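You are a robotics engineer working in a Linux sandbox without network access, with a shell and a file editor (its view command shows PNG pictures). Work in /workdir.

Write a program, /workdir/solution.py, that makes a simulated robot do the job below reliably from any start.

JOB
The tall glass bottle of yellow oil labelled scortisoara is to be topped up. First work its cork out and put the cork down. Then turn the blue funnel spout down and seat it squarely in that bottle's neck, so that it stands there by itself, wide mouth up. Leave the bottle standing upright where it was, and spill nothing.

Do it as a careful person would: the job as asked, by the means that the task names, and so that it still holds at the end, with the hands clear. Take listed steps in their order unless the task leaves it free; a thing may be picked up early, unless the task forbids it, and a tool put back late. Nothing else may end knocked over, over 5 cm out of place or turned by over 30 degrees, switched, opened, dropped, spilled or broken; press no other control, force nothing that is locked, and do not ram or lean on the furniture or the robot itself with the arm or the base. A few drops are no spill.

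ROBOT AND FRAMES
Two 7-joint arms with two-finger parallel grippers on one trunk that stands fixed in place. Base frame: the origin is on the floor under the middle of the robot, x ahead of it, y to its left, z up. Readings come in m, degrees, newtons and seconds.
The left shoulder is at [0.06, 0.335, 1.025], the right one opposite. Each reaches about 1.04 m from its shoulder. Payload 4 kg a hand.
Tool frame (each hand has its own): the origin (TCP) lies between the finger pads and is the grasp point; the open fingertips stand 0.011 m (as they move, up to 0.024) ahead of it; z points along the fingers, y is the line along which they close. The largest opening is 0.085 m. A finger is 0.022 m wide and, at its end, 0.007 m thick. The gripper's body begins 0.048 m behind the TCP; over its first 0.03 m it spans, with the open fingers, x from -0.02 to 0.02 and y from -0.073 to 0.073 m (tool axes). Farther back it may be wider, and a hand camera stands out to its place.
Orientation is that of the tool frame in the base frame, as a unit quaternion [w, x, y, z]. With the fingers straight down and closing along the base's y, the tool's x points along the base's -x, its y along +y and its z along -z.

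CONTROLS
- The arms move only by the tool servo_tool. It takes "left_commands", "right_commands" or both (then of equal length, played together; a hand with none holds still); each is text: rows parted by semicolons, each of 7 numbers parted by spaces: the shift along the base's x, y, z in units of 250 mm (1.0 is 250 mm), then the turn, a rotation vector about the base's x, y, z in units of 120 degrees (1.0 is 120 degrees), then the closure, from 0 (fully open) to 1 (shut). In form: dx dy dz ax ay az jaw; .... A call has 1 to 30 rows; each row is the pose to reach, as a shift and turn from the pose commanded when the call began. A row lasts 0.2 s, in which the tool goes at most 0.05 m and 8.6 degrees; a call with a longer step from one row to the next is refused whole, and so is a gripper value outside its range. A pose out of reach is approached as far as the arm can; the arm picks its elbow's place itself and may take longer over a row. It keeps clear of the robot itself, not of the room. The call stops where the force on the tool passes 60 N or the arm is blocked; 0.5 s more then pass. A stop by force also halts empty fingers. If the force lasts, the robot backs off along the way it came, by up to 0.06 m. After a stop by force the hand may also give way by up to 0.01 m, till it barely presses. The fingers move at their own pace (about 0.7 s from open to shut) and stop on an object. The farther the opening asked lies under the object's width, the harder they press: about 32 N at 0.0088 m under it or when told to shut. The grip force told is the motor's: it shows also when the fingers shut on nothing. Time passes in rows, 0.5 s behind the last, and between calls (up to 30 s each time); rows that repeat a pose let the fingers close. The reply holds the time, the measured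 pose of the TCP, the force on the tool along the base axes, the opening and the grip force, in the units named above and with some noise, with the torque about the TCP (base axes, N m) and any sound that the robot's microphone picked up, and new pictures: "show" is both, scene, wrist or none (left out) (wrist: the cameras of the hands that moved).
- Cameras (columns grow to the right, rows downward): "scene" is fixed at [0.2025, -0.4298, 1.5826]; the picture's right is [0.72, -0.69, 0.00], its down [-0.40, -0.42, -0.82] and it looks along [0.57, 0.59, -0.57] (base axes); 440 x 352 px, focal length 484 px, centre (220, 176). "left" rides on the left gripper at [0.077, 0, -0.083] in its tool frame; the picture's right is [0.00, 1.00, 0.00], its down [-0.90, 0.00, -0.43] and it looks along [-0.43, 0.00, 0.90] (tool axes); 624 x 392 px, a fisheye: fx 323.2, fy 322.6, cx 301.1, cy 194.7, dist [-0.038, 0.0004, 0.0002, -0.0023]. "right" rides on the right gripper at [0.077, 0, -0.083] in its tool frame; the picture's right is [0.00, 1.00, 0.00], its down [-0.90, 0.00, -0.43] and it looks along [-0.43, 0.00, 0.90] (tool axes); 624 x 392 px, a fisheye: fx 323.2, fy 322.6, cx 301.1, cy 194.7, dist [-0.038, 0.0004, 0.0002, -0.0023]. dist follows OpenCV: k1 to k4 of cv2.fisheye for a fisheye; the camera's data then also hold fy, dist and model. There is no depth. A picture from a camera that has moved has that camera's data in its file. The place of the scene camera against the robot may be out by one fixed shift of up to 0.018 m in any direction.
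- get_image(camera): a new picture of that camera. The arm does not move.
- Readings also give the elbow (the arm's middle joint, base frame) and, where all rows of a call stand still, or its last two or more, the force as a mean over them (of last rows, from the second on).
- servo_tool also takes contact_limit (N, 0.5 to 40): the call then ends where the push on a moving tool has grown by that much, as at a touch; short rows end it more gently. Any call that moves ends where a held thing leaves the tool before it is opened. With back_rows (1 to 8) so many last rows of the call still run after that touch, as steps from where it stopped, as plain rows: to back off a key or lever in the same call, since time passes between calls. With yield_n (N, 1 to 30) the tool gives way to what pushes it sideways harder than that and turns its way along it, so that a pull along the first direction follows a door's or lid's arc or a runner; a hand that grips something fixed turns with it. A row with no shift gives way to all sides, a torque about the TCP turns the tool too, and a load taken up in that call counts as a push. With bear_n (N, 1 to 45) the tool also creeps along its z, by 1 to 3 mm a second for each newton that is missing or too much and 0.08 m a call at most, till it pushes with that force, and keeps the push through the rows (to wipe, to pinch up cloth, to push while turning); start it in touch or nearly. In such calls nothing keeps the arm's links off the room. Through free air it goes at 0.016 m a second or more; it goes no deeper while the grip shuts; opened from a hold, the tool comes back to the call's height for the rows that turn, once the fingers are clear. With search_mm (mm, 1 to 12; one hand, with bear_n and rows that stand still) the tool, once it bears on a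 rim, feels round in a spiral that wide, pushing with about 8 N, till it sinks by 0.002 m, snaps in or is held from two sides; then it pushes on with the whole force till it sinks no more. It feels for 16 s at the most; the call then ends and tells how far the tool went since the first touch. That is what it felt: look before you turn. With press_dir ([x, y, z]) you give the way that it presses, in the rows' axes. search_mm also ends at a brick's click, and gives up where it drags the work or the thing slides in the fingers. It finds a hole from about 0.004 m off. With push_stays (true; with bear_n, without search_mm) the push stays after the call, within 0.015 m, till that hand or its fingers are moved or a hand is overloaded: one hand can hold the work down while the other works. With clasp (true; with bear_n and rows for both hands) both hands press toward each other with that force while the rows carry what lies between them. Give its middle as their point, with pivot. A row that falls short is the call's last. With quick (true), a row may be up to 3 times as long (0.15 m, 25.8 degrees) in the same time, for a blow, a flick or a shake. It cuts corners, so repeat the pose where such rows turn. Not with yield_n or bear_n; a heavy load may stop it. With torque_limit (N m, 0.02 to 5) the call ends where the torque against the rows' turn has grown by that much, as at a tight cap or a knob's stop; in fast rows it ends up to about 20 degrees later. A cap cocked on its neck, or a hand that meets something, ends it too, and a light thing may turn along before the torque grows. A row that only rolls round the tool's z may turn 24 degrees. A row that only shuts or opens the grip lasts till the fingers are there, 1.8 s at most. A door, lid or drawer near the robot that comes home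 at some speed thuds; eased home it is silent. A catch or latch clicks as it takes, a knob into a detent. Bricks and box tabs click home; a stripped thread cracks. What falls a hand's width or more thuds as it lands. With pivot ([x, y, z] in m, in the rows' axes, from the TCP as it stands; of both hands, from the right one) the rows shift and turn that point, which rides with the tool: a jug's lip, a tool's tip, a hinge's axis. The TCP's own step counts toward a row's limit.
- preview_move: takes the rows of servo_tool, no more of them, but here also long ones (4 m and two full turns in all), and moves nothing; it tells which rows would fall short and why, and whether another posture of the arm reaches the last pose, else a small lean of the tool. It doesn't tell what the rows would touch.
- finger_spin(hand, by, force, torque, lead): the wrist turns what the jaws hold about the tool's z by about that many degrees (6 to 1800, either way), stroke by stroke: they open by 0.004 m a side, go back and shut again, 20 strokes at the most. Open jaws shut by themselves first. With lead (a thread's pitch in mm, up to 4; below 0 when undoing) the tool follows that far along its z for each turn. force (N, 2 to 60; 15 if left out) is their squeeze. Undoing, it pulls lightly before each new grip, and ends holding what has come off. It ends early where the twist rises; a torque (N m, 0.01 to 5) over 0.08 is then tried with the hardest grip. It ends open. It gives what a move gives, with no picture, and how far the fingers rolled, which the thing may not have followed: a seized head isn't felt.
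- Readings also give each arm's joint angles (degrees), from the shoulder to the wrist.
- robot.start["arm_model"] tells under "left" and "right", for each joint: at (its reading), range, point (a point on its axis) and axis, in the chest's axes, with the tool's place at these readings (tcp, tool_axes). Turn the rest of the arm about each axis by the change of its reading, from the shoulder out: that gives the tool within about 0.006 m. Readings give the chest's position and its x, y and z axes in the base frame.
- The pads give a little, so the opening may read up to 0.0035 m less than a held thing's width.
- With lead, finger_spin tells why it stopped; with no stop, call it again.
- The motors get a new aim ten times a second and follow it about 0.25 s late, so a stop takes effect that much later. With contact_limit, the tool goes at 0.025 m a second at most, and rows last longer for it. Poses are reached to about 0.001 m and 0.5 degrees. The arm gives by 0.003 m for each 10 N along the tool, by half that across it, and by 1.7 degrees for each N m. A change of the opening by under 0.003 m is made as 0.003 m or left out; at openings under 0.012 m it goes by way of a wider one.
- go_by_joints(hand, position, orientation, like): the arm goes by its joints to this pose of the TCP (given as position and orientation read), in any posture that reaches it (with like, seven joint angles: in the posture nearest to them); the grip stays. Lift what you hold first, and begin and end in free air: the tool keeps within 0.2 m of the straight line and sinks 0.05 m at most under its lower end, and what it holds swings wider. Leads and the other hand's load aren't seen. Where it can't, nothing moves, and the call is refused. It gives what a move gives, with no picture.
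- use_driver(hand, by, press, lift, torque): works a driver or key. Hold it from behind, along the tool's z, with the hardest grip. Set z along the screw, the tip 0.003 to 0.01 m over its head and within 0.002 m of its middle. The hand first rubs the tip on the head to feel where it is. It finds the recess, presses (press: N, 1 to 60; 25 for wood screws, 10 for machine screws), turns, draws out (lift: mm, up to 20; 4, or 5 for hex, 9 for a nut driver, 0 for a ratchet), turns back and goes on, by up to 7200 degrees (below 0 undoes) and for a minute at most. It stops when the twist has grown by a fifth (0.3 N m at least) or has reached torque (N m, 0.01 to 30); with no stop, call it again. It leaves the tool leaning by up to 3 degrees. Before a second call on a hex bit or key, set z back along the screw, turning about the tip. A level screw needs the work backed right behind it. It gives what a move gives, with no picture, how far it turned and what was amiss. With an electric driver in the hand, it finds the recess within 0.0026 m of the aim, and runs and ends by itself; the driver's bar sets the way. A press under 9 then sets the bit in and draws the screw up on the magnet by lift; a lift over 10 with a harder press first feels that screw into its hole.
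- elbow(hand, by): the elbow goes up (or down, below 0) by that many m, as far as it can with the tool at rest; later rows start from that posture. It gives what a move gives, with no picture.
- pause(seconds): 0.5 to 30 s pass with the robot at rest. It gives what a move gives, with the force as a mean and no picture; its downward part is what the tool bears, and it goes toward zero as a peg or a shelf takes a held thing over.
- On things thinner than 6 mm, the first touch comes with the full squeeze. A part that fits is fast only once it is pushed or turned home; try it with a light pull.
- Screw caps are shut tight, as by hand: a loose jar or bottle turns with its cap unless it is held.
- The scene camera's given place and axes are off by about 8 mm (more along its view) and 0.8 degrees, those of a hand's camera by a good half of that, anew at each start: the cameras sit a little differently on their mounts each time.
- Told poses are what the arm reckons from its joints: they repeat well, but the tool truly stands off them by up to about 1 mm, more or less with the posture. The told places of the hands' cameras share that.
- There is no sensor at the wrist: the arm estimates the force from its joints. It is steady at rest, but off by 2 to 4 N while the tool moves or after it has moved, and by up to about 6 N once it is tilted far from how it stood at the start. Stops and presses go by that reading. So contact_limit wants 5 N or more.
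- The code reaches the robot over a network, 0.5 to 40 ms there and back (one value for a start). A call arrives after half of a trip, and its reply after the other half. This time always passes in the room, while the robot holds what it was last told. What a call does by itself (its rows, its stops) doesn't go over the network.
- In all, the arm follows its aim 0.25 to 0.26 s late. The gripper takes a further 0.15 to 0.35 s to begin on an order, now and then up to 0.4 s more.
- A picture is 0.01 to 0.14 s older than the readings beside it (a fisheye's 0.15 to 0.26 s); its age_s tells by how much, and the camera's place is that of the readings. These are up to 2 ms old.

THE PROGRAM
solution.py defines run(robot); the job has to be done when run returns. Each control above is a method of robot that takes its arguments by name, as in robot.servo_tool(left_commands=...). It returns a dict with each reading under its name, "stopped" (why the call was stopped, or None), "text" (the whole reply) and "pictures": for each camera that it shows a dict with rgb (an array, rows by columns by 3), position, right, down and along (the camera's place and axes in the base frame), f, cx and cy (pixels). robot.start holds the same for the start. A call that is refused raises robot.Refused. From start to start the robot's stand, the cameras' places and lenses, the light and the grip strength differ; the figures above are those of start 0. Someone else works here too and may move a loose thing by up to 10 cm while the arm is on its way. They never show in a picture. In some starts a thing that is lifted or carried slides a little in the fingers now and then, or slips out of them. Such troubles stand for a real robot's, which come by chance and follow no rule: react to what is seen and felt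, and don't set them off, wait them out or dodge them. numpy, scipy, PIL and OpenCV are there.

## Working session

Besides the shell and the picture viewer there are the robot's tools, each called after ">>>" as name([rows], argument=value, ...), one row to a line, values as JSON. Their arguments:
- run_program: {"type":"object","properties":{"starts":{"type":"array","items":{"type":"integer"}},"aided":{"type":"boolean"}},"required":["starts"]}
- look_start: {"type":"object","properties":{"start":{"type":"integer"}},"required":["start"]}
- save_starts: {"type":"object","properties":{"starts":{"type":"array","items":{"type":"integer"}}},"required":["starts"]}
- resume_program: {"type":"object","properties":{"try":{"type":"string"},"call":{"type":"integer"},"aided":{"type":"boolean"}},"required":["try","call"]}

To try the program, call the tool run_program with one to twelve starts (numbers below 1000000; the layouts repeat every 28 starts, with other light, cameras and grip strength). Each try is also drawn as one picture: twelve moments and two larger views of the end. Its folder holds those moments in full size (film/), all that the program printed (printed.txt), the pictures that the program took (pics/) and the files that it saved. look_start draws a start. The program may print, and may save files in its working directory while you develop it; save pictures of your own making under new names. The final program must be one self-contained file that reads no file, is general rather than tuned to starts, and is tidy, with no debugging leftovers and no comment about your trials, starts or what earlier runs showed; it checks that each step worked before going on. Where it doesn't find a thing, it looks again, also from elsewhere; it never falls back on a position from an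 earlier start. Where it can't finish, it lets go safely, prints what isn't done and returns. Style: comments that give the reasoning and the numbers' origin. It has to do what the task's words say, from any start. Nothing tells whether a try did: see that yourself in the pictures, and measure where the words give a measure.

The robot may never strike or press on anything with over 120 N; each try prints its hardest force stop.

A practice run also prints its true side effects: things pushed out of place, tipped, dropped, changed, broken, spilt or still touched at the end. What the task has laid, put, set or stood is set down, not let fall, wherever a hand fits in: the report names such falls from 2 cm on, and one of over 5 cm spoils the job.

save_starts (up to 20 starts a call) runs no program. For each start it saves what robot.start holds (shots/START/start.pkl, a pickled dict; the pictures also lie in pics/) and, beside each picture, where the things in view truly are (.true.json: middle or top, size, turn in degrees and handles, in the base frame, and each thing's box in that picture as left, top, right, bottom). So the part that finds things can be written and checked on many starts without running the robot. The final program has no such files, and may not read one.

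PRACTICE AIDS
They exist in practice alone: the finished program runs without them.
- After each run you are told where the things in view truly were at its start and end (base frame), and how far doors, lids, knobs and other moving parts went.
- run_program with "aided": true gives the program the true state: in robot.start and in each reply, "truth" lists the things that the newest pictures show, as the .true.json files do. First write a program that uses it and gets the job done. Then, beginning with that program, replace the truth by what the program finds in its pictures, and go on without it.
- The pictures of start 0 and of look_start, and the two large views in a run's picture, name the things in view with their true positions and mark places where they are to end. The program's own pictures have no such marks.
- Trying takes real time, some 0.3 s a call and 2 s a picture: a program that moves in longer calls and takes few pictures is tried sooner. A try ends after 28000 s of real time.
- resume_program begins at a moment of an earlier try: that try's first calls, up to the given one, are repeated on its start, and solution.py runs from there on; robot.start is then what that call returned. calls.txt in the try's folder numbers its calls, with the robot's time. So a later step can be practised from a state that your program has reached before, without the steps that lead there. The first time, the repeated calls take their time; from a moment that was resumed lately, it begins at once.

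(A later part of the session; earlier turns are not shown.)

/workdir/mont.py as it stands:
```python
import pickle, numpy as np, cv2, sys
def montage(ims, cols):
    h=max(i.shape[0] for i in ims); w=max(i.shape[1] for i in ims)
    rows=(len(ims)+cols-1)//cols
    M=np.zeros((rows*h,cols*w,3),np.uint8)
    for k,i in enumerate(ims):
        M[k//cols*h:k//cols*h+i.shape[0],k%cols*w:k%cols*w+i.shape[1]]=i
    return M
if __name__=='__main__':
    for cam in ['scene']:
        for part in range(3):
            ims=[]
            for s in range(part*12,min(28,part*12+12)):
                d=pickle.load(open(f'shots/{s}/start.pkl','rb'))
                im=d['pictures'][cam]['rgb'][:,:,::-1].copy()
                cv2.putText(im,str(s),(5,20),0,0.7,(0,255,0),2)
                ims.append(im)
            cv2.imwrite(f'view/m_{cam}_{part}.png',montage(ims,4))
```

View /workdir/runs/003_start17/pics/000_scene.png

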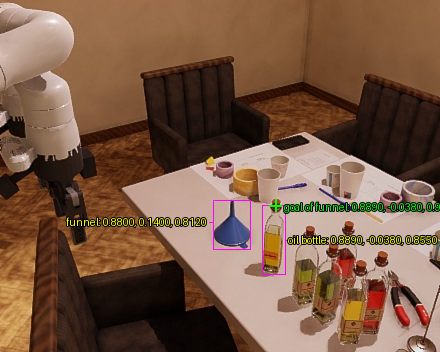

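```bash
cd /workdir; cat > geo.py <<'E'
import numpy as np, pickle, cv2
from scipy.spatial.transform import Rotation as Rot
def axes(p): return np.array([p['right'],p['down'],p['along']],float)
def rays(p,uv):
    uv=np.atleast_2d(np.asarray(uv,float))
    x=(uv[:,0]-p['cx'])/p['f']; y=(uv[:,1]-p['cy'])/p.get('fy',p['f'])
    if p.get('model')=='fisheye':
        td=np.hypot(x,y)+1e-12; k=p['dist']; t=td.copy()
        for _ in range(10): t=td/(1+k[0]*t**2+k[1]*t**4+k[2]*t**6+k[3]*t**8)
        d=np.c_[x/td*np.sin(t),y/td*np.sin(t),np.cos(t)]
    else:
        d=np.c_[x,y,np.ones_like(x)]; d/=np.linalg.norm(d,axis=1)[:,None]
    return d@axes(p)
def proj(p,X):
    c=(np.atleast_2d(X)-p['position'])@axes(p).T
    if p.get('model')=='fisheye':
        r=np.hypot(c[:,0],c[:,1])+1e-12; t=np.arctan2(r,c[:,2]); k=p['dist']
        s=t*(1+k[0]*t**2+k[1]*t**4+k[2]*t**6+k[3]*t**8)/r
    else: s=1/c[:,2]
    return np.c_[p['cx']+p['f']*c[:,0]*s,p['cy']+p.get('fy',p['f'])*c[:,1]*s]
def tri(obs):
    A=np.zeros((3,3));b=np.zeros(3)
    for p,uv in obs:
        d=rays(p,uv)[0];M=np.eye(3)-np.outer(d,d);A+=M;b+=M@p['position']
    return np.linalg.solve(A,b)
def onz(p,uv,z):
    d=rays(p,uv); return p['position']+d*((z-p['position'][2])/d[:,2])[:,None]
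def start(s): return pickle.load(open(f'/workdir/shots/{s}/start.pkl','rb'))
def fk(m,q):
    R=np.eye(3);t=np.zeros(3);pts=[];ax=[]
    for i in range(7):
        a=np.array(m['axis'][i]);a=a/np.linalg.norm(a);p=np.array(m['point'][i])
        pts.append(R@p+t);ax.append(R@a)
        Ri=Rot.from_rotvec(a*np.radians(q[i]-m['at'][i])).as_matrix()
        t=R@(p-Ri@p)+t;R=R@Ri
    off=np.array([0,0,1.025])
    return R@np.array(m['tcp'])+t+off,R@np.array(m['tool_axes']).T,np.array(pts)+off,np.array(ax)
E
python3 -c "
from geo import *
np.set_printoptions(precision=3,suppress=True)
P=start(0)['pictures'];L=P['left'];R=P['right']
print('rail left end',tri([(L,(415,88)),(R,(570,160))]))
print('rail right end',tri([(L,(35,12)),(R,(280,30))]))
print('table edge',onz(L,[(100,247),(300,251),(478,248)],.75),onz(R,[(100,265),(300,274),(555,256)],.75))
S=start(17)['pictures']['scene']
print('corks',onz(S,[(274,201),(312,229),(349,224),(333,246),(361,263),(382,255)],.985))
print('cups',onz(S,[(268,200),(245,192),(225,175)],.75))
"

```

```text
rail left end [0.38  0.306 0.872]
rail right end [ 0.224 -0.211  0.876]
table edge [[ 0.708 -0.265  0.75 ]
 [ 0.696  0.171  0.75 ]
 [ 0.706  0.543  0.75 ]] [[ 0.698 -0.688  0.75 ]
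 [ 0.69  -0.187  0.75 ]
 [ 0.696  0.529  0.75 ]]
corks [[ 0.9   -0.03   0.985]
 [ 0.899 -0.175  0.985]
 [ 0.988 -0.208  0.985]
 [ 0.895 -0.249  0.985]
 [ 0.904 -0.325  0.985]
 [ 0.963 -0.33   0.985]]
cups [[1.125 0.269 0.75 ]
 [1.088 0.356 0.75 ]
 [1.096 0.498 0.75 ]]
```

```bash
cd /workdir; cat > ik.py <<'E'
from geo import *
from scipy.optimize import least_squares
np.set_printoptions(precision=3,suppress=True,linewidth=200)
def ori(yaw,pitch,roll=0):
    # tool z along yaw, pitched down; roll 0 = camera on top
    return Rot.from_euler('ZY',[yaw,pitch],degrees=True).as_matrix()@np.array([[0,0,1],[0,-1,0],[1,0,0.]])@Rot.from_euler('z',roll,degrees=True).as_matrix()
def ik(m,p,R,q0,wel=0.02):
    lo,hi=np.array(m['range']).T
    def f(q):
        t,Rr,pts,_=fk(m,q)
        return np.r_[(t-p)*10,Rot.from_matrix(Rr@R.T).as_rotvec()*3,wel*(1.6-pts[3][2]),1e-5*(q-q0)]
    s=least_squares(f,np.clip(q0,lo+1,hi-1),bounds=(lo,hi),x_scale=50)
    t,Rr,pts,_=fk(m,s.x)
    return s.x,np.linalg.norm(t-p),pts
if __name__=='__main__':
    M=start(0)['arm_model']
    for h,p,o in [('left',[.88,.09,.845],(-15,0,0)),('left',[.889,-.088,.99],(-27,0,180)),('left',[.889,-.088,.85],(-52,0,0)),('right',[.889,-.088,.85],(38,0,0)),
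        ('left',[.889,-.088,.975],(-27,30,0)),('right',[.889,.012,.975],(22,30,0)),('right',[.8,-.08,.78],(22,30,0)),('right',[.65,-.15,1.0],(15,10,0)),('left',[.65,.15,1.0],(-15,10,0))]:
        for q0 in ([0,60,0,60,0,-30,0],[0,60,0,60,0,-30,90],[0,60,0,60,0,-30,-90]):
            q,e,pts=ik(M[h],np.array(p),ori(*o),np.array(q0,float))
            print(h,p,o,q.round(0),round(e,4),'elbow',pts[3],'wrist',pts[5])
E
python3 ik.py
```

```text
left [0.88, 0.09, 0.845] (-15, 0, 0) [ 18.  76.   1.  78.  -3. -64.  -0.] 0.0 elbow [0.45  0.211 1.128] wrist [0.581 0.17  0.845]
left [0.88, 0.09, 0.845] (-15, 0, 0) [ 17.  76.   1.  78.  -2. -64.   0.] 0.0 elbow [0.451 0.213 1.128] wrist [0.581 0.17  0.845]
left [0.88, 0.09, 0.845] (-15, 0, 0) [ 18.  76.   2.  78.  -3. -64.  -1.] 0.0 elbow [0.449 0.209 1.128] wrist [0.581 0.17  0.845]
left [0.889, -0.088, 0.99] (-27, 0, 180) [  24.   66.   -6.   66.    1.  -41. -175.] 0.0 elbow [0.414 0.182 1.197] wrist [0.613 0.053 0.99 ]
left [0.889, -0.088, 0.99] (-27, 0, 180) [ 29.  66.   5.  66.   0. -42. 175.] 0.0 elbow [0.398 0.149 1.198] wrist [0.613 0.053 0.99 ]
left [0.889, -0.088, 0.99] (-27, 0, 180) [  24.   66.   -6.   66.    1.  -41. -175.] 0.0 elbow [0.414 0.182 1.197] wrist [0.613 0.053 0.99 ]
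left [0.889, -0.088, 0.85] (-52, 0, 0) [ 16.  86.   3.  43.  48. -53. -37.] 0.0 elbow [0.465 0.219 1.051] wrist [0.699 0.156 0.85 ]
left [0.889, -0.088, 0.85] (-52, 0, 0) [ 16.  86.   2.  43.  48. -53. -37.] 0.0 elbow [0.465 0.22  1.051] wrist [0.699 0.156 0.85 ]
left [0.889, -0.088, 0.85] (-52, 0, 0) [ 16.  86.   3.  43.  47. -53. -37.] 0.0 elbow [0.465 0.219 1.051] wrist [0.699 0.156 0.85 ]
right [0.889, -0.088, 0.85] (38, 0, 0) [  6.  78.   2.  68.  37. -63. -21.] 0.0 elbow [ 0.47  -0.294  1.111] wrist [ 0.645 -0.279  0.85 ]
right [0.889, -0.088, 0.85] (38, 0, 0) [  6.  78.   1.  68.  38. -63. -21.] 0.0 elbow [ 0.47  -0.296  1.111] wrist [ 0.645 -0.279  0.85 ]
right [0.889, -0.088, 0.85] (38, 0, 0) [  6.  78.   2.  68.  37. -63. -21.] 0.0 elbow [ 0.47  -0.293  1.111] wrist [ 0.645 -0.279  0.85 ]
left [0.889, -0.088, 0.975] (-27, 30, 0) [27. 60.  2. 50. -7. 10.  6.] 0.0 elbow [0.387 0.169 1.236] wrist [0.65  0.034 1.13 ]
left [0.889, -0.088, 0.975] (-27, 30, 0) [ 28.  60.   5.  50. -16.  11.  13.] 0.0 elbow [0.383 0.162 1.236] wrist [0.65  0.034 1.13 ]
left [0.889, -0.088, 0.975] (-27, 30, 0) [26. 60. -1. 50.  2. 10. -1.] 0.0 elbow [0.39  0.175 1.235] wrist [0.65  0.034 1.13 ]
right [0.889, 0.012, 0.975] (22, 30, 0) [23. 55.  1. 60. -4.  4.  3.] 0.0 elbow [ 0.38  -0.2    1.266] wrist [ 0.641 -0.089  1.13 ]
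right [0.889, 0.012, 0.975] (22, 30, 0) [ 25.  55.   5.  61. -28.   5.  24.] 0.0 elbow [ 0.376 -0.191  1.265] wrist [ 0.641 -0.089  1.13 ]
right [0.889, 0.012, 0.975] (22, 30, 0) [ 21.  55.  -3.  60.  22.   5. -20.] 0.0 elbow [ 0.384 -0.209  1.265] wrist [ 0.641 -0.089  1.13 ]
right [0.8, -0.08, 0.78] (22, 30, 0) [ 18.  63.   1.  91.   9. -34.  -6.] 0.0 elbow [ 0.419 -0.222  1.217] wrist [ 0.552 -0.181  0.935]
right [0.8, -0.08, 0.78] (22, 30, 0) [ 17.  63.   0.  91.   8. -34.  -4.] 0.0 elbow [ 0.42  -0.227  1.217] wrist [ 0.552 -0.181  0.935]
right [0.8, -0.08, 0.78] (22, 30, 0) [ 18.  63.   2.  91.   9. -34.  -7.] 0.0 elbow [ 0.417 -0.218  1.217] wrist [ 0.552 -0.181  0.935]
right [0.65, -0.15, 1.0] (15, 10, 0) [ 20.  37.   1. 132.  -4. -69.  -0.] 0.0 elbow [ 0.298 -0.25   1.362] wrist [ 0.356 -0.229  1.054]
right [0.65, -0.15, 1.0] (15, 10, 0) [ 18.  37.  -0. 132.  -4. -69.   1.] 0.0 elbow [ 0.3   -0.255  1.362] wrist [ 0.356 -0.229  1.054]
right [0.65, -0.15, 1.0] (15, 10, 0) [ 21.  37.   3. 132.  -3. -69.  -1.] 0.0 elbow [ 0.297 -0.245  1.362] wrist [ 0.356 -0.229  1.054]
left [0.65, 0.15, 1.0] (-15, 10, 0) [ 20.  37.   1. 132.  -4. -69.  -0.] 0.0 elbow [0.299 0.25  1.362] wrist [0.356 0.229 1.054]
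left [0.65, 0.15, 1.0] (-15, 10, 0) [ 18.  37.  -0. 132.  -4. -69.   1.] 0.0 elbow [0.3   0.255 1.362] wrist [0.356 0.229 1.054]
left [0.65, 0.15, 1.0] (-15, 10, 0) [ 21.  37.   3. 132.  -3. -69.  -1.] 0.0 elbow [0.297 0.245 1.362] wrist [0.356 0.229 1.054]
```

```bash
cd /workdir; cat > lib0.py <<'E'
import numpy as np, pickle
from scipy.spatial.transform import Rotation as Rot
def ori(yaw,pitch,roll=0):
    return Rot.from_euler('ZY',[yaw,pitch],degrees=True).as_matrix()@np.array([[0,0,1],[0,-1,0],[1,0,0.]])@Rot.from_euler('z',roll,degrees=True).as_matrix()
def q2R(q): return Rot.from_quat([q[1],q[2],q[3],q[0]]).as_matrix()
def R2q(R):
    q=Rot.from_matrix(R).as_quat(); return [float(q[3]),float(q[0]),float(q[1]),float(q[2])]
class B:
    def __init__(s,robot):
        s.r=robot; s.last=dict(robot.start); s.jaw={'left':0,'right':0}; s.n=0; s.cmd={h:s.pose(h) for h in s.jaw}; s.pics=[]
        s.truth={}; s.note(robot.start,'start')
    def pose(s,h): return np.array(s.last[h+'_position']),q2R(s.last[h+'_orientation'])
    def note(s,o,tag):
        s.last.update(o)
        for t in o.get('truth',[]) or []: s.truth[t['name']]=t
        print('##',tag,'\n   ',o['text'].replace('\n',' | '))
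        if o.get('truth'): print('    TRUTH',[(t['name'],t['centre'],t['yaw'],t['tilt']) for t in o['truth']])
        for c,p in (o.get('pictures') or {}).items(): s.pics.append(dict(p,cam=c,tag=tag,truth=o.get('truth'),read={k:v for k,v in s.last.items() if k.startswith(('left_','right_'))}))
        return o
    def save(s): pickle.dump(s.pics,open('pics.pkl','wb'))
    def joints(s,h,p,R,like):
        o=s.note(s.r.go_by_joints(hand=h,position=[float(x) for x in p],orientation=R2q(R),like=like),'joints '+h); s.cmd[h]=(np.array(p),R); return o
    def move(s,h,p=None,R=None,jaw=None,step=0.04,turn=8,hold=0,show='none',tag='',**kw):
        p0,R0=s.cmd[h]; p=p0 if p is None else np.array(p); R=R0 if R is None else R
        if jaw is not None: s.jaw[h]=jaw
        rv=Rot.from_matrix(R@R0.T).as_rotvec(degrees=True)
        n=int(max(1,np.ceil(np.linalg.norm(p-p0)/step),np.ceil(np.linalg.norm(rv)/turn)))
        fr=[(i+1)/n for i in range(n)]+[1]*hold
        rows=';'.join(' '.join('%.5f'%v for v in [*((p-p0)*f/.25),*(rv*f/120),s.jaw[h]]) for f in fr)
        o=s.note(s.r.servo_tool(**{h+'_commands':rows},show=show,**kw),'move %s %s %s'%(h,tag,p.round(4)))
        s.cmd[h]=s.pose(h) if o['stopped'] else (p,R)
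        return o
    def look(s,c,tag=''): return s.note(s.r.get_image(camera=c),'look '+c+' '+tag)
E
cat lib0.py > solution.py; cat >> solution.py <<'E'
def run(robot):
    b=B(robot)
    print(robot.start['truth'])
    b.joints('left',[.6,.22,1.06],ori(-20,10),[20,37,1,132,-4,-69,0])
    b.joints('right',[.6,-.22,1.06],ori(25,10),[20,37,1,132,-4,-69,0])
    b.look('left');b.look('right');b.look('scene')
    B0=np.array(b.truth['oil bottle']['centre']);F=np.array(b.truth['funnel']['centre'])
    R=ori(38,0); b.move('right',[*(B0-R[:,2]*.12)[:2],.93],R,show='wrist')
    R=ori(-15,0); b.move('left',[*(F-R[:,2]*.12)[:2],.86],R,show='wrist')
    B0=np.array(b.truth['oil bottle']['centre']);F=np.array(b.truth['funnel']['centre'])
    R=ori(38,-10); b.move('right',[*(B0-R[:,2]*.07)[:2],.915],R,show='wrist')
    R=ori(25,10); b.move('right',[*(B0-R[:,2]*.07)[:2],.98],R,show='wrist')
    R=ori(-15,-10); b.move('left',[*(F-R[:,2]*.1)[:2],.88],ori(-15,0),show='wrist')
    b.look('scene')
    b.save()
E
```

```text
(no output)
```

>>> run_program(starts=[1], aided=true)

```text
start 1: the program crashed; ended at 17 s after 2 calls; force stops 0; side effects: none; picture: runs/004_start1/film.png
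truly, at the start (base frame, m): oil bottle middle [0.889, -0.038, 0.855], turned -52.0 degrees; funnel middle [0.88, 0.14, 0.812], turned -90.0 degrees
truly, at the end (base frame, m): oil bottle middle [0.889, -0.038, 0.855], turned -52.0 degrees; funnel middle [0.88, 0.14, 0.812], turned -90.0 degrees; cork middle [0.883, -0.176, 0.964], turned -16.0 degrees; cork middle [0.884, -0.253, 0.963], turned -1.0 degrees; cork middle [0.889, -0.331, 0.965], turned -36.0 degrees; cork middle [0.889, -0.038, 0.963], turned -52.0 degrees; oil bottle middle [0.883, -0.176, 0.856], turned -16.0 degrees; oil bottle middle [0.884, -0.253, 0.855], turned -1.0 degrees; cork middle [0.95, -0.336, 0.966], turned -35.0 degrees; cork middle [0.97, -0.216, 0.968], turned -15.0 degrees; oil bottle middle [0.889, -0.331, 0.856], turned -36.0 degrees; oil bottle middle [0.95, -0.336, 0.857], turned -35.0 degrees; oil bottle middle [0.97, -0.216, 0.858], turned -15.0 degrees; tare button middle [0.829, -0.469, 0.769], slid to -0.0 (shut 0.0, open 0.001)
truly, parts that move: tare button slides from 0 (shut) to 1 (open) mm: -0 at the start, -0 to -0 on the way, -0 at the end
  t: 8.9 | left_position: [0.6003, 0.2197, 1.0597] | left_orientation: [0.111, 0.755, -0.132, 0.633] | left_force: [2.4, 0.7, -2.2] | left_ft_torque: [-0.24, -0.35, -0.47] | left_width: 0.085 | left_grip_force: 0.1 | left_joint angles: [3.3, 22.3, 2.6, 140.3, 21.0, -63.8, -7.3] | left_elbow: [0.2201, 0.326, 1.4139] | right_position: [0.413, -0.2025, 1.1514] | right_orientation: [0.0, 0.0, 1.0, 0.0] | right_force: [-0.4, 0.6, -0.3] | right_ft_torque: [-0.12, -0.04, 0.04] | right_width: 0.085 | right_grip_force: 0.0 | right_joint angles: [-20.8, 14.3, -54.3, 76.8, 11.6, 94.6, 148.3] | right_elbow: [0.1491, -0.3729, 1.4338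] | chest position: [-0.0001, -0.0, 1.0248] | chest axes: [[1.0, 0.0, 0.0], [0.0, 1.0, 0.0], [0.0, 0.0, 1.0]]
    TRUTH [('oil bottle', [0.889, -0.038, 0.855], -52.0, 0), ('funnel', [0.88, 0.14, 0.812], -90.0, 0), ('cork', [0.889, -0.038, 0.963], -52.0, 0)]
## joints right 
    t: 17.4 | left_position: [0.6002, 0.22, 1.0598] | left_orientation: [0.111, 0.755, -0.131, 0.632] | left_force: [1.5, 0.9, -1.4] | left_ft_torque: [-0.22, -0.26, -0.48] | left_width: 0.085 | left_grip_force: 0.0 | left_joint angles: [3.3, 22.2, 2.6, 140.3, 21.0, -63.8, -7.2] | left_elbow: [0.2191, 0.326, 1.414] | right_position: [0.6, -0.2204, 1.0597] | right_orientation: [-0.14, 0.748, 0.167, 0.627] | right_force: [-4.0, -0.3, 2.1] | right_ft_torque: [-0.1, 0.18, -0.17] | right_width: 0.085 | right_grip_force: 0.1 | right_joint angles: [-18.7, 24.6, -18.0, 137.9, 29.5, -60.1, -2.6] | right_elbow: [0.222, -0.3911, 1.4078] | chest position: [-0.0001, -0.0, 1.0248] | chest axes: [[1.0, 0.0, 0.0], [0.0, 1.0, 0.0], [0.0, 0.0, 1.0]]
Traceback (most recent call last):
  File "solution.py", line 38, in run
    b.joints('right',[.6,-.22,1.06],ori(25,10),[20,37,1,132,-4,-69,0])
    ~~~~~~~~^^^^^^^^^^^^^^^^^^^^^^^^^^^^^^^^^^^^^^^^^^^^^^^^^^^^^^^^^^
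  File "solution.py", line 22, in joints
    o=s.note(s.r.go_by_joints(hand=h,position=[float(x) for x in p],orientation=R2q(R),like=like),'joints '+h); s.cmd[h]=(np.array(p),R); return o
  File "solution.py", line 17, in note
    if o.get('truth'): print('    TRUTH',[(t['name'],t['centre'],t['yaw'],t['tilt']) for t in o['truth']])
                                                                 ~^^^^^^^
KeyError: 'yaw'
```

```bash
cd /workdir; cat runs/004_start1/printed.txt | head -5 | cut -c1-1500; ls runs/004_start1; python3 - <<'E'
s=open('lib0.py').read()
s=s.replace("""        for t in o.get('truth',[]) or []: s.truth[t['name']]=t
        print('##',tag,'\\n   ',o['text'].replace('\\n',' | '))
        if o.get('truth'): print('    TRUTH',[(t['name'],t['centre'],t['yaw'],t['tilt']) for t in o['truth']])
""","""        for t in o.get('truth',[]) or []:
            if 'centre' not in t: continue
            old=s.truth.get(t['name'])
            same=[u for u in o['truth'] if u['name']==t['name']]
            if old is None: t=max(same,key=lambda u:u['centre'][1])
            else: t=min(same,key=lambda u:np.linalg.norm(np.array(u['centre'])-old['centre']))
            if old is None or np.linalg.norm(np.array(t['centre'])-old['centre'])<.125 or t['name']=='funnel' or t['centre'][1]>old['centre'][1]: s.truth[t['name']]=t
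        s.n+=1
        f=open('log.txt','a')
        print('##',s.n-1,tag,'\\n   ',o['text'].replace('\\n',' | '),file=f)
        if o.get('truth'): print('    TRUTH',[(t['name'],t['centre'],t.get('size'),t.get('yaw'),t.get('tilt')) for t in s.truth.values() if t['name'] in ('cork','funnel','oil bottle')],file=f)
        f.close()
""")
open('lib0.py','w').write(s)
t=open('solution.py').read()
open('solution.py','w').write(s+t[t.index('def run(robot)'):].replace("    print(robot.start['truth'])\n",""))
E
```

```text
## start 
    t: 0.0 | left_position: [0.357, 0.1195, 1.1773] | left_orientation: [-0.001, -0.002, 1.0, 0.0] | left_force: [0.0, 0.0, 0.0] | left_ft_torque: [0.0, 0.0, 0.0] | left_width: 0.085 | left_grip_force: 0.0 | left_joint angles: [33.9, 7.3, -1.4, 74.5, 0.1, 98.2, 144.6] | left_elbow: [0.1071, 0.3049, 1.442] | right_position: [0.413, -0.2025, 1.1514] | right_orientation: [0.0, 0.0, 1.0, 0.0] | right_force: [0.0, 0.0, 0.0] | right_ft_torque: [0.0, 0.0, 0.0] | right_width: 0.085 | right_grip_force: 0.0 | right_joint angles: [-20.8, 14.3, -54.3, 76.8, 11.6, 94.6, 148.3] | right_elbow: [0.1491, -0.3729, 1.4338] | chest position: [-0.0001, -0.0, 1.0248] | chest axes: [[1.0, -0.0002, 0.0], [0.0002, 1.0, 0.0], [0.0, 0.0, 1.0]]
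    TRUTH [('oil bottle', [0.889, -0.038, 0.855], -52.0, 0), ('funnel', [0.88, 0.14, 0.812], -90.0, 0)]
[{'name': 'oil bottle', 'centre': [0.889, -0.038, 0.855], 'size': [0.046, 0.046, 0.211], 'yaw': -52.0, 'tilt': 0, 'foot_top_z': [0.75, 0.961]}, {'name': 'funnel', 'centre': [0.88, 0.14, 0.812], 'size': [0.135, 0.115, 0.125], 'yaw': -90.0, 'tilt': 0, 'foot_top_z': [0.75, 0.875]}]
## joints left 
calls.txt
film
film.png
pics
printed.txt
solution.py
```

>>> run_program(starts=[1], aided=true)

```text
start 1: the program ran to its end; ended at 24 s after 11 calls; force stops 0; side effects: none; picture: runs/005_start1/film.png
truly, at the start (base frame, m): oil bottle middle [0.889, -0.038, 0.855], turned -52.0 degrees; funnel middle [0.88, 0.14, 0.812], turned -90.0 degrees
truly, at the end (base frame, m): oil bottle middle [0.889, -0.038, 0.855], turned -52.0 degrees; funnel middle [0.88, 0.14, 0.812], turned -90.0 degrees; cork middle [0.889, -0.038, 0.963], turned -52.0 degrees; cork middle [0.883, -0.176, 0.964], turned -16.0 degrees; oil bottle middle [0.883, -0.176, 0.856], turned -16.0 degrees; cork middle [0.884, -0.253, 0.963], turned -1.0 degrees; cork middle [0.97, -0.216, 0.968], turned -15.0 degrees; oil bottle middle [0.884, -0.253, 0.855], turned -1.0 degrees; oil bottle middle [0.97, -0.216, 0.858], turned -15.0 degrees; cork middle [0.889, -0.331, 0.965], turned -36.0 degrees; cork middle [0.95, -0.336, 0.966], turned -35.0 degrees; oil bottle middle [0.889, -0.331, 0.856], turned -36.0 degrees; oil bottle middle [0.95, -0.336, 0.857], turned -35.0 degrees; tall paper cup middle [1.098, 0.252, 0.801], turned -22.0 degrees; candle pot middle [1.078, 0.344, 0.78], turned -20.0 degrees; pliers handle middle [1.071, -0.327, 0.762], turned to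 -0.0 degrees (shut 0.0, open 7.0)
truly, parts that move: tare button slides from 0 (shut) to 1 (open) mm: -0 at the start, -0 to -0 on the way, -0 at the end; pliers handle turns from 0 (shut) to 7 (open) degrees: -0 at the start, -0 to -0 on the way, -0 at the end
```

```bash
cd /workdir; ls runs/005_start1 runs/005_start1/pics; cat > pv.py <<'E'
import sys,pickle,cv2,numpy as np
from mont import montage
# usage: pv.py run [indices] 
P=pickle.load(open(sys.argv[1]+'/pics.pkl','rb'))
idx=[int(i) for i in sys.argv[2].split(',')] if len(sys.argv)>2 else range(len(P))
ims=[]
for i in idx:
    im=P[i]['rgb'][:,:,::-1].copy(); cv2.putText(im,f"{i} {P[i]['cam']} {P[i]['tag'][:40]}",(5,16),0,0.5,(0,255,0),1); ims.append(im)
cv2.imwrite('view/v.png',montage(ims,3 if len(ims)>4 else 2))
E
python3 pv.py runs/005_start1 3,4,6,7,8,9,10,11; tail -3 runs/005_start1/log.txt
```

```text
runs/005_start1:
calls.txt
film
film.png
log.txt
pics
pics.pkl
printed.txt
solution.py

runs/005_start1/pics:
000_left.json
000_left.png
000_right.json
000_right.png
000_scene.json
000_scene.png
005_left.json
005_left.png
006_right.json
006_right.png
007_scene.json
007_scene.png
008_right.json
008_right.png
009_left.json
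009_left.png
010_right.json
010_right.png
011_right.json
011_right.png
013_left.json
013_left.png
014_scene.json
014_scene.png
## 11 look scene  
    taken
    TRUTH [('oil bottle', [0.889, -0.038, 0.855], [0.046, 0.046, 0.211], -52.0, 0), ('funnel', [0.88, 0.14, 0.812], [0.135, 0.115, 0.125], -90.0, 0), ('cork', [0.889, -0.038, 0.963], [0.022, 0.021, 0.029], -52.0, 0)]
```

View /workdir/view/v.png

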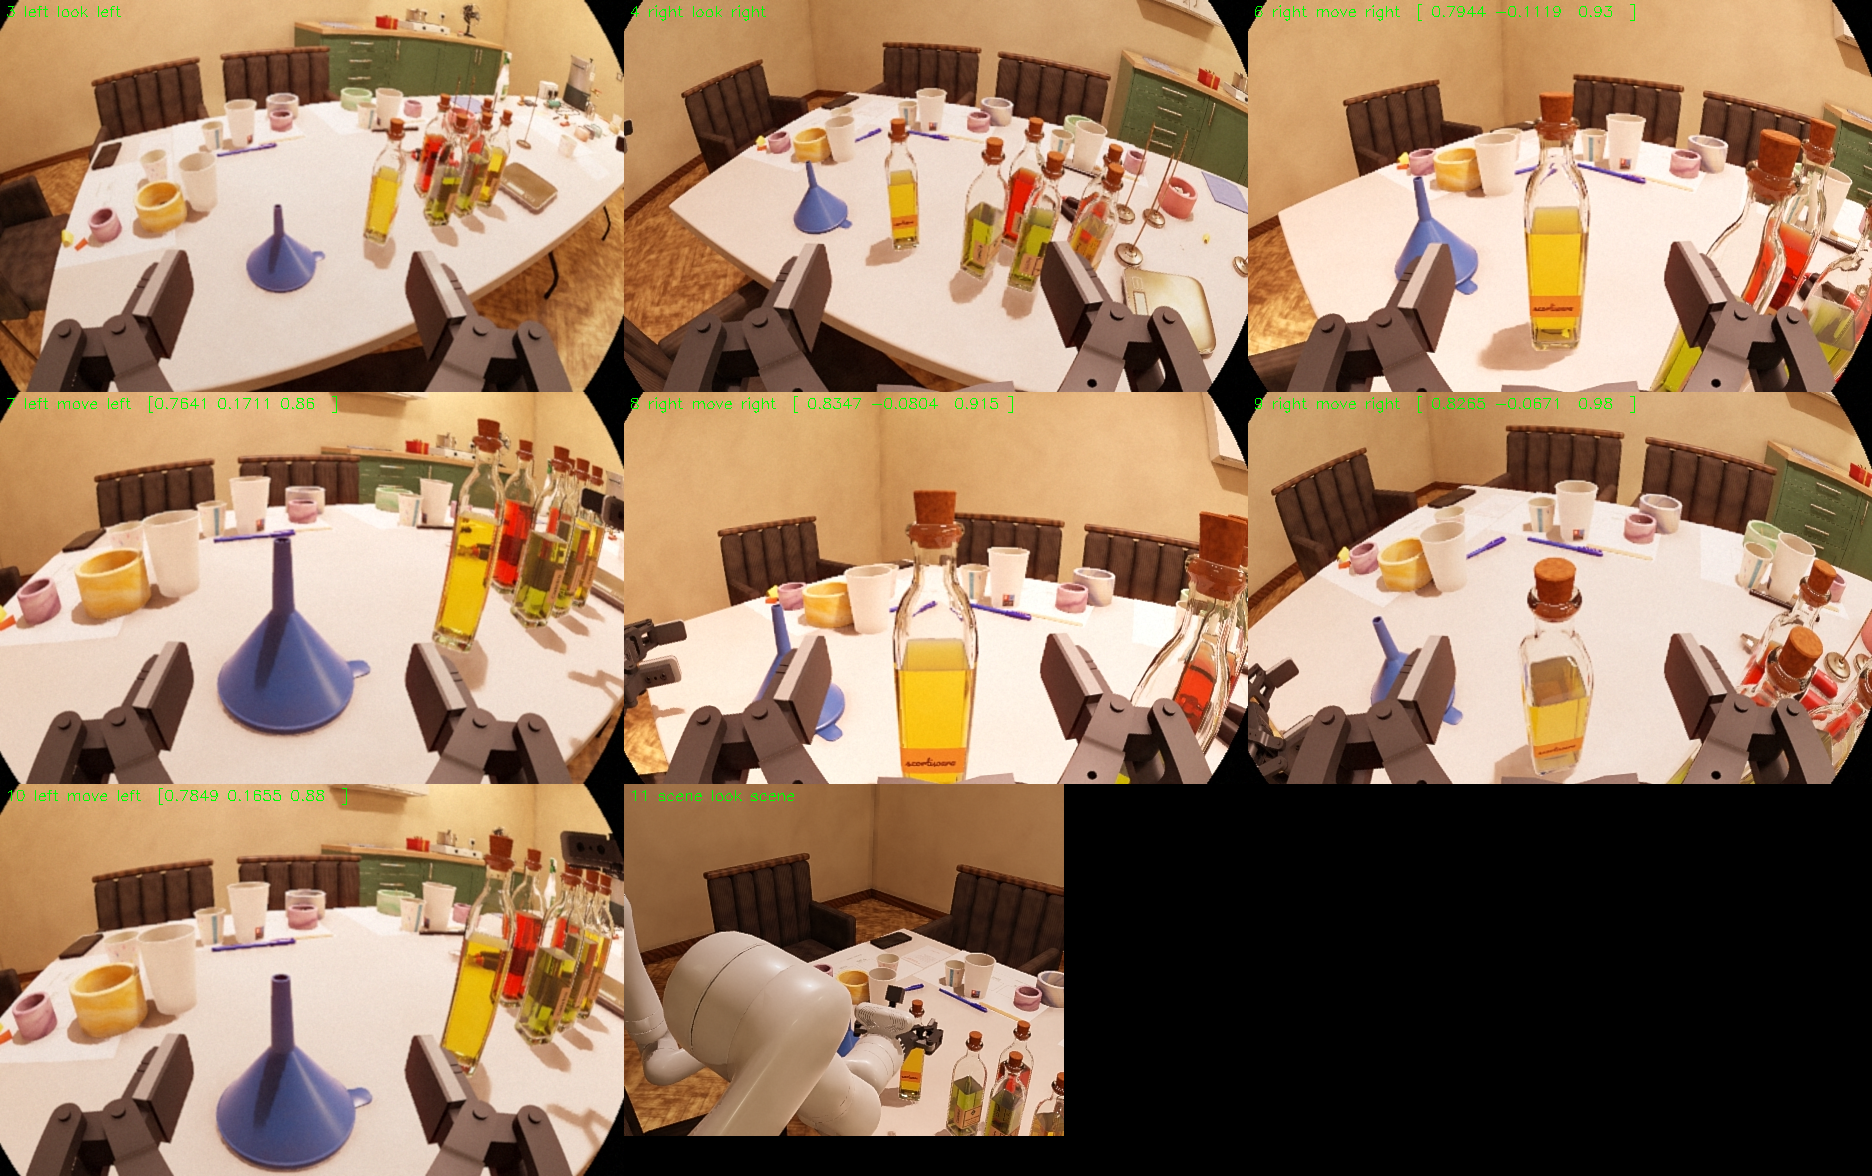

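```bash
cd /workdir; cat > rect.py <<'E'
from geo import *
from mont import montage
def rect(p,c,w=.08,z0=.75,z1=.99,res=.00025):
    # picture laid onto the upright plane through c that faces the camera
    c=np.array([c[0],c[1],0.]);d=c-p['position'];d[2]=0;d/=np.linalg.norm(d);r=np.array([d[1],-d[0],0])
    us=np.arange(-w,w,res);zs=np.arange(z1,z0,-res)
    X=c+us[None,:,None]*r+zs[:,None,None]*np.array([0,0,1.])
    uv=proj(p,X.reshape(-1,3)).reshape(len(zs),len(us),2).astype(np.float32)
    im=cv2.remap(p['rgb'][:,:,::-1].copy(),uv[...,0],uv[...,1],cv2.INTER_CUBIC)
    for z in np.arange(np.ceil(z0*100)/100,z1,.01):
        y=int((z1-z)/res);cv2.line(im,(0,y),(12,y),(0,120,0),1);cv2.putText(im,'%.2f'%z,(14,y+4),0,.4,(0,120,0),1)
    for u in np.arange(-int(w*100),int(w*100)+1)/100:
        x=int((u+w)/res);cv2.line(im,(x,0),(x,20 if u else 40),(0,120,0),1)
    return im
E
python3 -c "
from rect import *
P=pickle.load(open('runs/005_start1/pics.pkl','rb'))
a=rect(P[8],[.889,-.038],.035,.86,.99,.000135);b=rect(P[7],[.88,.14],.075,.72,.89,.00018);c=rect(P[9],[.889,-.038],.035,.86,.99,.000135)
h=min(a.shape[0],b.shape[0])
cv2.imwrite('view/v.png',np.hstack([a[:h],b[:h],c[:h]]))
for i in (7,8,9): print(P[i]['position'])
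"; grep -v TRUTH runs/005_start1/log.txt | cut -c1-900 | tail -14
```

```text
[0.6848 0.1927 0.9364]
[ 0.7589 -0.1392  0.9772]
[ 0.7638 -0.0959  1.0706]
## 5 look scene  
    taken
## 6 move right  [ 0.7944 -0.1119  0.93  ] 
    t: 19.4 | left_position: [0.6, 0.22, 1.06] | left_orientation: [0.11, 0.755, -0.131, 0.632] | left_force: [2.0, 1.1, -1.6] | left_ft_torque: [-0.3, -0.27, -0.53] | left_width: 0.085 | left_grip_force: 0.0 | left_joint angles: [3.3, 22.2, 2.6, 140.4, 20.9, -63.8, -7.2] | left_elbow: [0.2191, 0.326, 1.414] | right_position: [0.7939, -0.1117, 0.9292] | right_orientation: [-0.233, 0.668, 0.233, 0.667] | right_force: [-6.0, -1.0, 1.4] | right_ft_torque: [-0.1, -0.1, -0.38] | right_width: 0.085 | right_grip_force: 0.1 | right_joint angles: [-8.2, 64.4, -18.1, 95.2, 41.6, -63.3, -1.4] | right_elbow: [0.434, -0.39, 1.2081] | right joints allow a turn about the tool's z of: [340.0, -290.0] | chest position: [0.0, -0.0, 1.0248] | chest axes: [[1.0, 0.0, -0.0001], [0.0, 1.0, 0.0], [0.0001, 0.0, 1.0]]
## 7 move left  [0.7641 0.1711 0.86  ] 
    t: 21.3 | left_position: [0.7638, 0.17, 0.8601] | left_orientation: [0.094, 0.7, -0.093, 0.702] | left_force: [2.5, 0.1, -0.2] | left_ft_torque: [-0.13, -0.23, -0.34] | left_width: 0.085 | left_grip_force: 0.1 | left_joint angles: [10.8, 69.5, 0.1, 107.1, 4.4, -86.9, -0.4] | left_elbow: [0.448, 0.2611, 1.1723] | right_position: [0.7944, -0.1121, 0.9296] | right_orientation: [-0.23, 0.669, 0.23, 0.669] | right_force: [-3.8, -1.1, 0.5] | right_ft_torque: [-0.11, -0.13, -0.24] | right_width: 0.085 | right_grip_force: 0.2 | right_joint angles: [-8.2, 64.3, -18.1, 95.1, 41.5, -63.0, -1.5] | right_elbow: [0.434, -0.3901, 1.2091] | left joints allow a turn about the tool's z of: [280.0, -280.0] | chest position: [-0.0002, -0.0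, 1.0248] | chest axes: [[1.0, 0.0, 0.0001], [0.0, 1.0, 0.0], [-0.0001, 0.0, 1.0]]
## 8 move right  [ 0.8347 -0.0804  0.915 ] 
    t: 22.2 | left_position: [0.7636, 0.1711, 0.8596] | left_orientation: [0.094, 0.701, -0.094, 0.701] | left_force: [2.7, 0.8, -0.4] | left_ft_torque: [-0.17, -0.25, -0.5] | left_width: 0.085 | left_grip_force: 0.1 | left_joint angles: [10.8, 69.3, 0.1, 107.3, 4.4, -86.6, -0.4] | left_elbow: [0.4482, 0.2608, 1.173] | right_position: [0.8336, -0.0803, 0.9154] | right_orientation: [-0.25, 0.608, 0.21, 0.724] | right_force: [-6.0, -1.2, 0.5] | right_ft_torque: [-0.02, 0.0, -0.45] | right_width: 0.085 | right_grip_force: 0.1 | right_joint angles: [-4.8, 75.7, -19.9, 80.9, 42.1, -69.2, -0.9] | right_elbow: [0.4651, -0.3701, 1.1312] | right joints allow a turn about the tool's z of: [300.0, -280.0] | chest position: [-0.0001, -0.0, 1.0248] | chest axes: [[1.0, 0.0, 0.0], [0.0, 1.0, 0.0], [0.0, 0.0, 1.0]]
## 9 move right  [ 0.8265 -0.0671  0.98  ] 
    t: 23.5 | left_position: [0.7636, 0.1712, 0.8593] | left_orientation: [0.093, 0.701, -0.093, 0.701] | left_force: [3.4, 1.1, 0.0] | left_ft_torque: [-0.14, -0.22, -0.59] | left_width: 0.085 | left_grip_force: 0.1 | left_joint angles: [10.8, 69.4, 0.1, 107.2, 4.4, -86.7, -0.4] | left_elbow: [0.4481, 0.2618, 1.173] | right_position: [0.8258, -0.067, 0.98] | right_orientation: [-0.139, 0.748, 0.166, 0.628] | right_force: [-5.3, -0.8, 2.4] | right_ft_torque: [-0.12, 0.06, -0.36] | right_width: 0.085 | right_grip_force: 0.1 | right_joint angles: [6.2, 52.2, -14.7, 93.5, 10.6, -43.4, 5.4] | right_elbow: [0.3901, -0.2999, 1.2838] | right joints allow a turn about the tool's z of: [340.0, -340.0] | chest position: [-0.0001, 0.0001, 1.0248] | chest axes: [[1.0, 0.0, 0.0], [0.0, 1.0, 0.0], [0.0, 0.0, 1.0]]
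## 10 move left  [0.7849 0.1655 0.88  ] 
    t: 24.3 | left_position: [0.7854, 0.1651, 0.8797] | left_orientation: [0.093, 0.701, -0.093, 0.701] | left_force: [2.2, 1.2, -2.0] | left_ft_torque: [-0.09, -0.4, -0.47] | left_width: 0.085 | left_grip_force: 0.1 | left_joint angles: [10.9, 66.9, 0.0, 104.4, 4.3, -81.4, -0.7] | left_elbow: [0.4411, 0.2618, 1.19] | right_position: [0.8262, -0.0675, 0.9801] | right_orientation: [-0.138, 0.748, 0.166, 0.627] | right_force: [-4.5, -0.4, 2.6] | right_ft_torque: [-0.15, 0.17, -0.36] | right_width: 0.085 | right_grip_force: 0.0 | right_joint angles: [6.3, 52.1, -14.6, 93.4, 10.5, -43.3, 5.5] | right_elbow: [0.39, -0.2989, 1.284] | left joints allow a turn about the tool's z of: [290.0, -280.0] | chest position: [-0.0001, -0.0, 1.0248] | chest axes: [[1.0, 0.0, 0.0], [0.0, 1.0, 0.0], [0.0, 0.0, 1.0]]
## 11 look scene  
    taken
```

View /workdir/view/v.png

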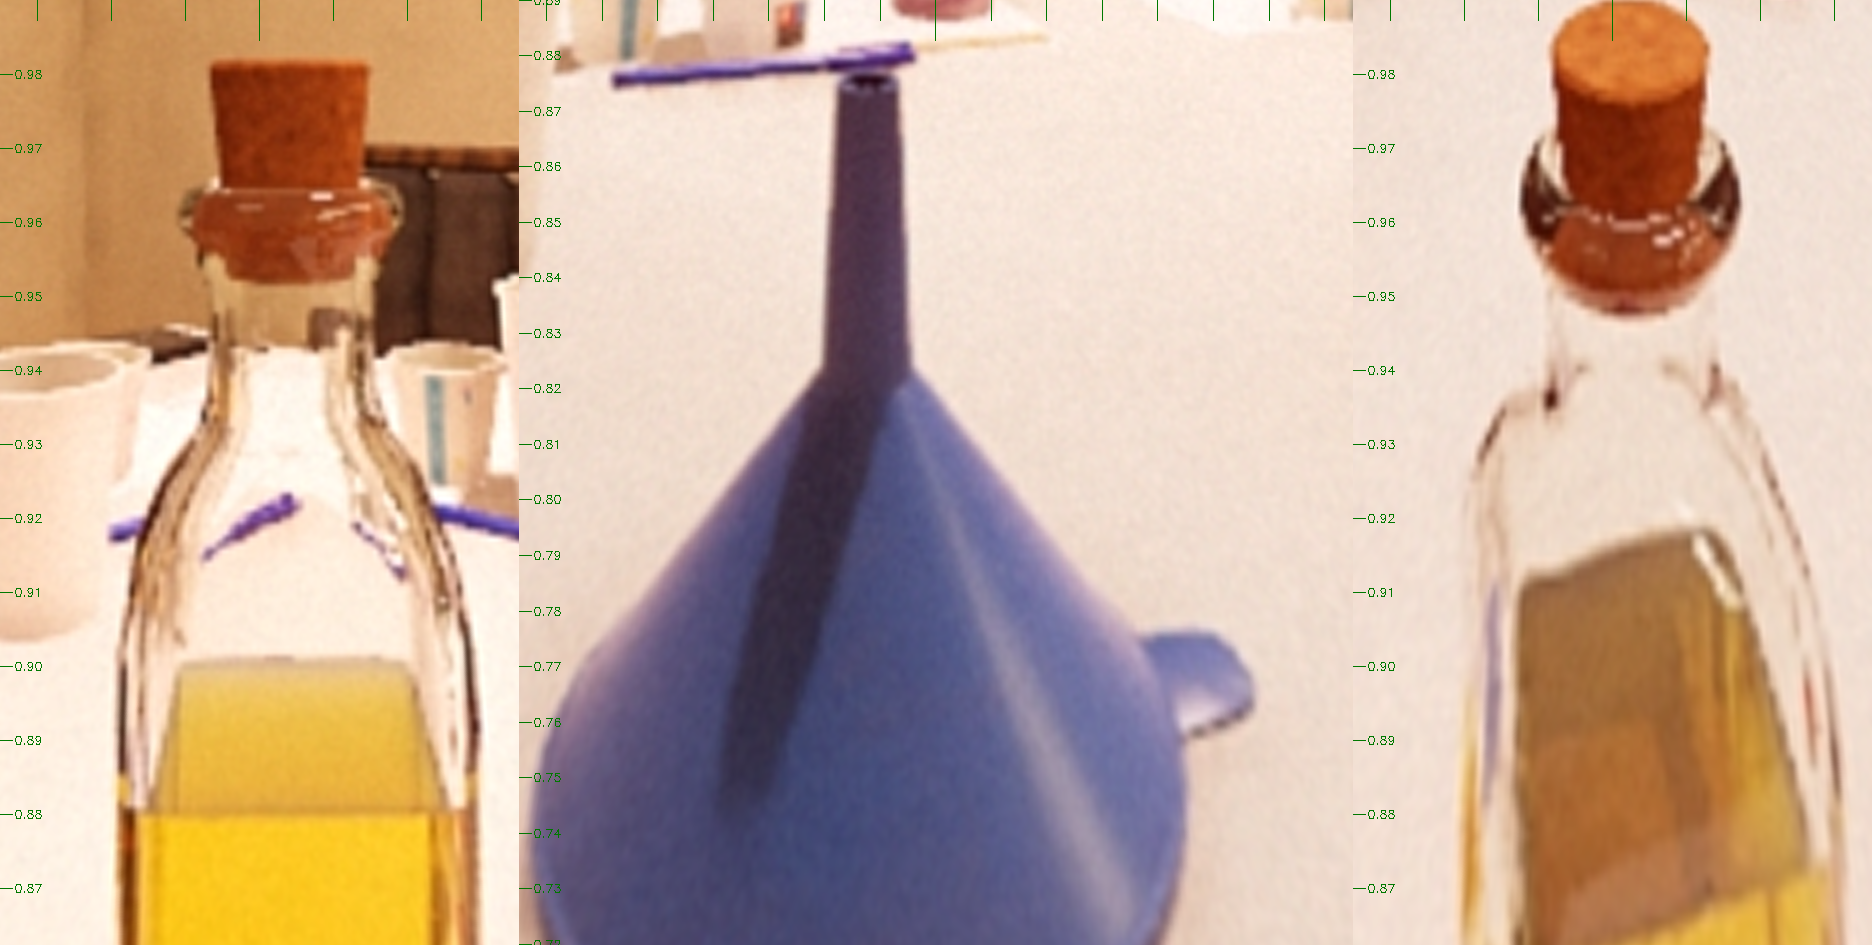

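```bash
cd /workdir; cat lib0.py > solution.py; cat >> solution.py <<'E'
Z=np.array([0,0,1.])
def run(robot):
    b=B(robot)
    try: go(b)
    finally: b.save()
def go(b):
    b.joints('left',[.6,.22,1.06],ori(-20,10),[20,37,1,132,-4,-69,0])
    b.joints('right',[.6,-.22,1.06],ori(25,10),[20,37,1,132,-4,-69,0])
    b.look('left')
    B0=np.array(b.truth['oil bottle']['centre'])
    R=ori(-52,0); b.move('left',[*(B0-R[:,2]*.10)[:2],.95],R)
    b.move('left',[*(B0-R[:,2]*.10)[:2],.86],R,show='wrist')
    B0=np.array(b.truth['oil bottle']['centre'])
    b.move('left',[*B0[:2],.86],R,step=.02)
    b.move('left',jaw=1,hold=3,show='wrist')
    b.look('right')
    C=np.array([*B0[:2],.98]); R=ori(15,28)
    b.move('right',C-R[:,2]*.07,R,jaw=.45,show='wrist')
    b.move('right',C-R[:,2]*.004,R,step=.015,show='wrist')
    b.move('right',jaw=1,hold=3,show='both')
    p=b.cmd['right'][0].copy()
    for i in range(1,8):
        b.move('right',p+Z*.003*i,step=.001,hold=2,show='wrist',tag='pull')
    b.look('left')
E
cat > lg.py <<'E'
import sys,re
keys=sys.argv[2].split(',') if len(sys.argv)>2 else ['position','force','width']
a=int(sys.argv[3]) if len(sys.argv)>3 else 0
n=-1
for l in open(sys.argv[1]+'/log.txt'):
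    l=l.rstrip()
    if l.startswith('##'): n=int(l.split()[1])
    if n<a: continue
    if ' | ' in l:
        parts=[p.strip() for p in l.split(' | ')]
        out=[p.replace('left_','L').replace('right_','R') for p in parts if (not p.startswith(('left_','right_','chest')) and 'joints allow' not in p) or any(p.split(':')[0].endswith('_'+k) and not (k=='force' and 'grip' in p) for k in keys)]
        print('   ',' '.join(out))
    else: print(re.sub(r'\[0\.\d+, 0\.\d+, 0\.\d+\], (?=-?\d+\.\d, )','',l) if 'TRUTH' in l else l)
E
```

```text
(no output)
```

>>> run_program(starts=[1], aided=true)

```text
start 1: the program ran to its end; ended at 44 s after 19 calls; force stops 0; side effects: oil bottle is still touched; oil bottle/cap is still touched; picture: runs/006_start1/film.png
truly, at the start (base frame, m): oil bottle middle [0.889, -0.038, 0.855], turned -52.0 degrees; funnel middle [0.88, 0.14, 0.812], turned -90.0 degrees
truly, at the end (base frame, m): oil bottle middle [0.888, -0.04, 0.856], turned -52.0 degrees; funnel middle [0.88, 0.14, 0.812], turned -90.0 degrees; cork middle [0.888, -0.038, 0.984], turned -53.0 degrees; oil bottle middle [0.883, -0.176, 0.856], turned -16.0 degrees; cork middle [0.883, -0.176, 0.964], turned -16.0 degrees; oil bottle middle [0.97, -0.216, 0.858], turned -15.0 degrees; cork middle [0.97, -0.216, 0.968], turned -15.0 degrees; oil bottle middle [0.884, -0.253, 0.855], turned -1.0 degrees; cork middle [0.884, -0.253, 0.963], turned -1.0 degrees; oil bottle middle [0.889, -0.331, 0.856], turned -36.0 degrees; cork middle [0.889, -0.331, 0.965], turned -36.0 degrees; oil bottle middle [0.95, -0.336, 0.857], turned -35.0 degrees; cork middle [0.95, -0.336, 0.966], turned -35.0 degrees; pliers handle middle [1.071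, -0.327, 0.762], turned to -0.0 degrees (shut 0.0, open 7.0); tall paper cup middle [1.098, 0.252, 0.801], turned -22.0 degrees; pliers middle [1.11, -0.325, 0.761], turned 60.0 degrees
truly, parts that move: tare button slides from 0 (shut) to 1 (open) mm: -0 at the start, -0 to -0 on the way, -0 at the end; pliers handle turns from 0 (shut) to 7 (open) degrees: -0 at the start, -0 to -0 on the way, -0 at the end
```

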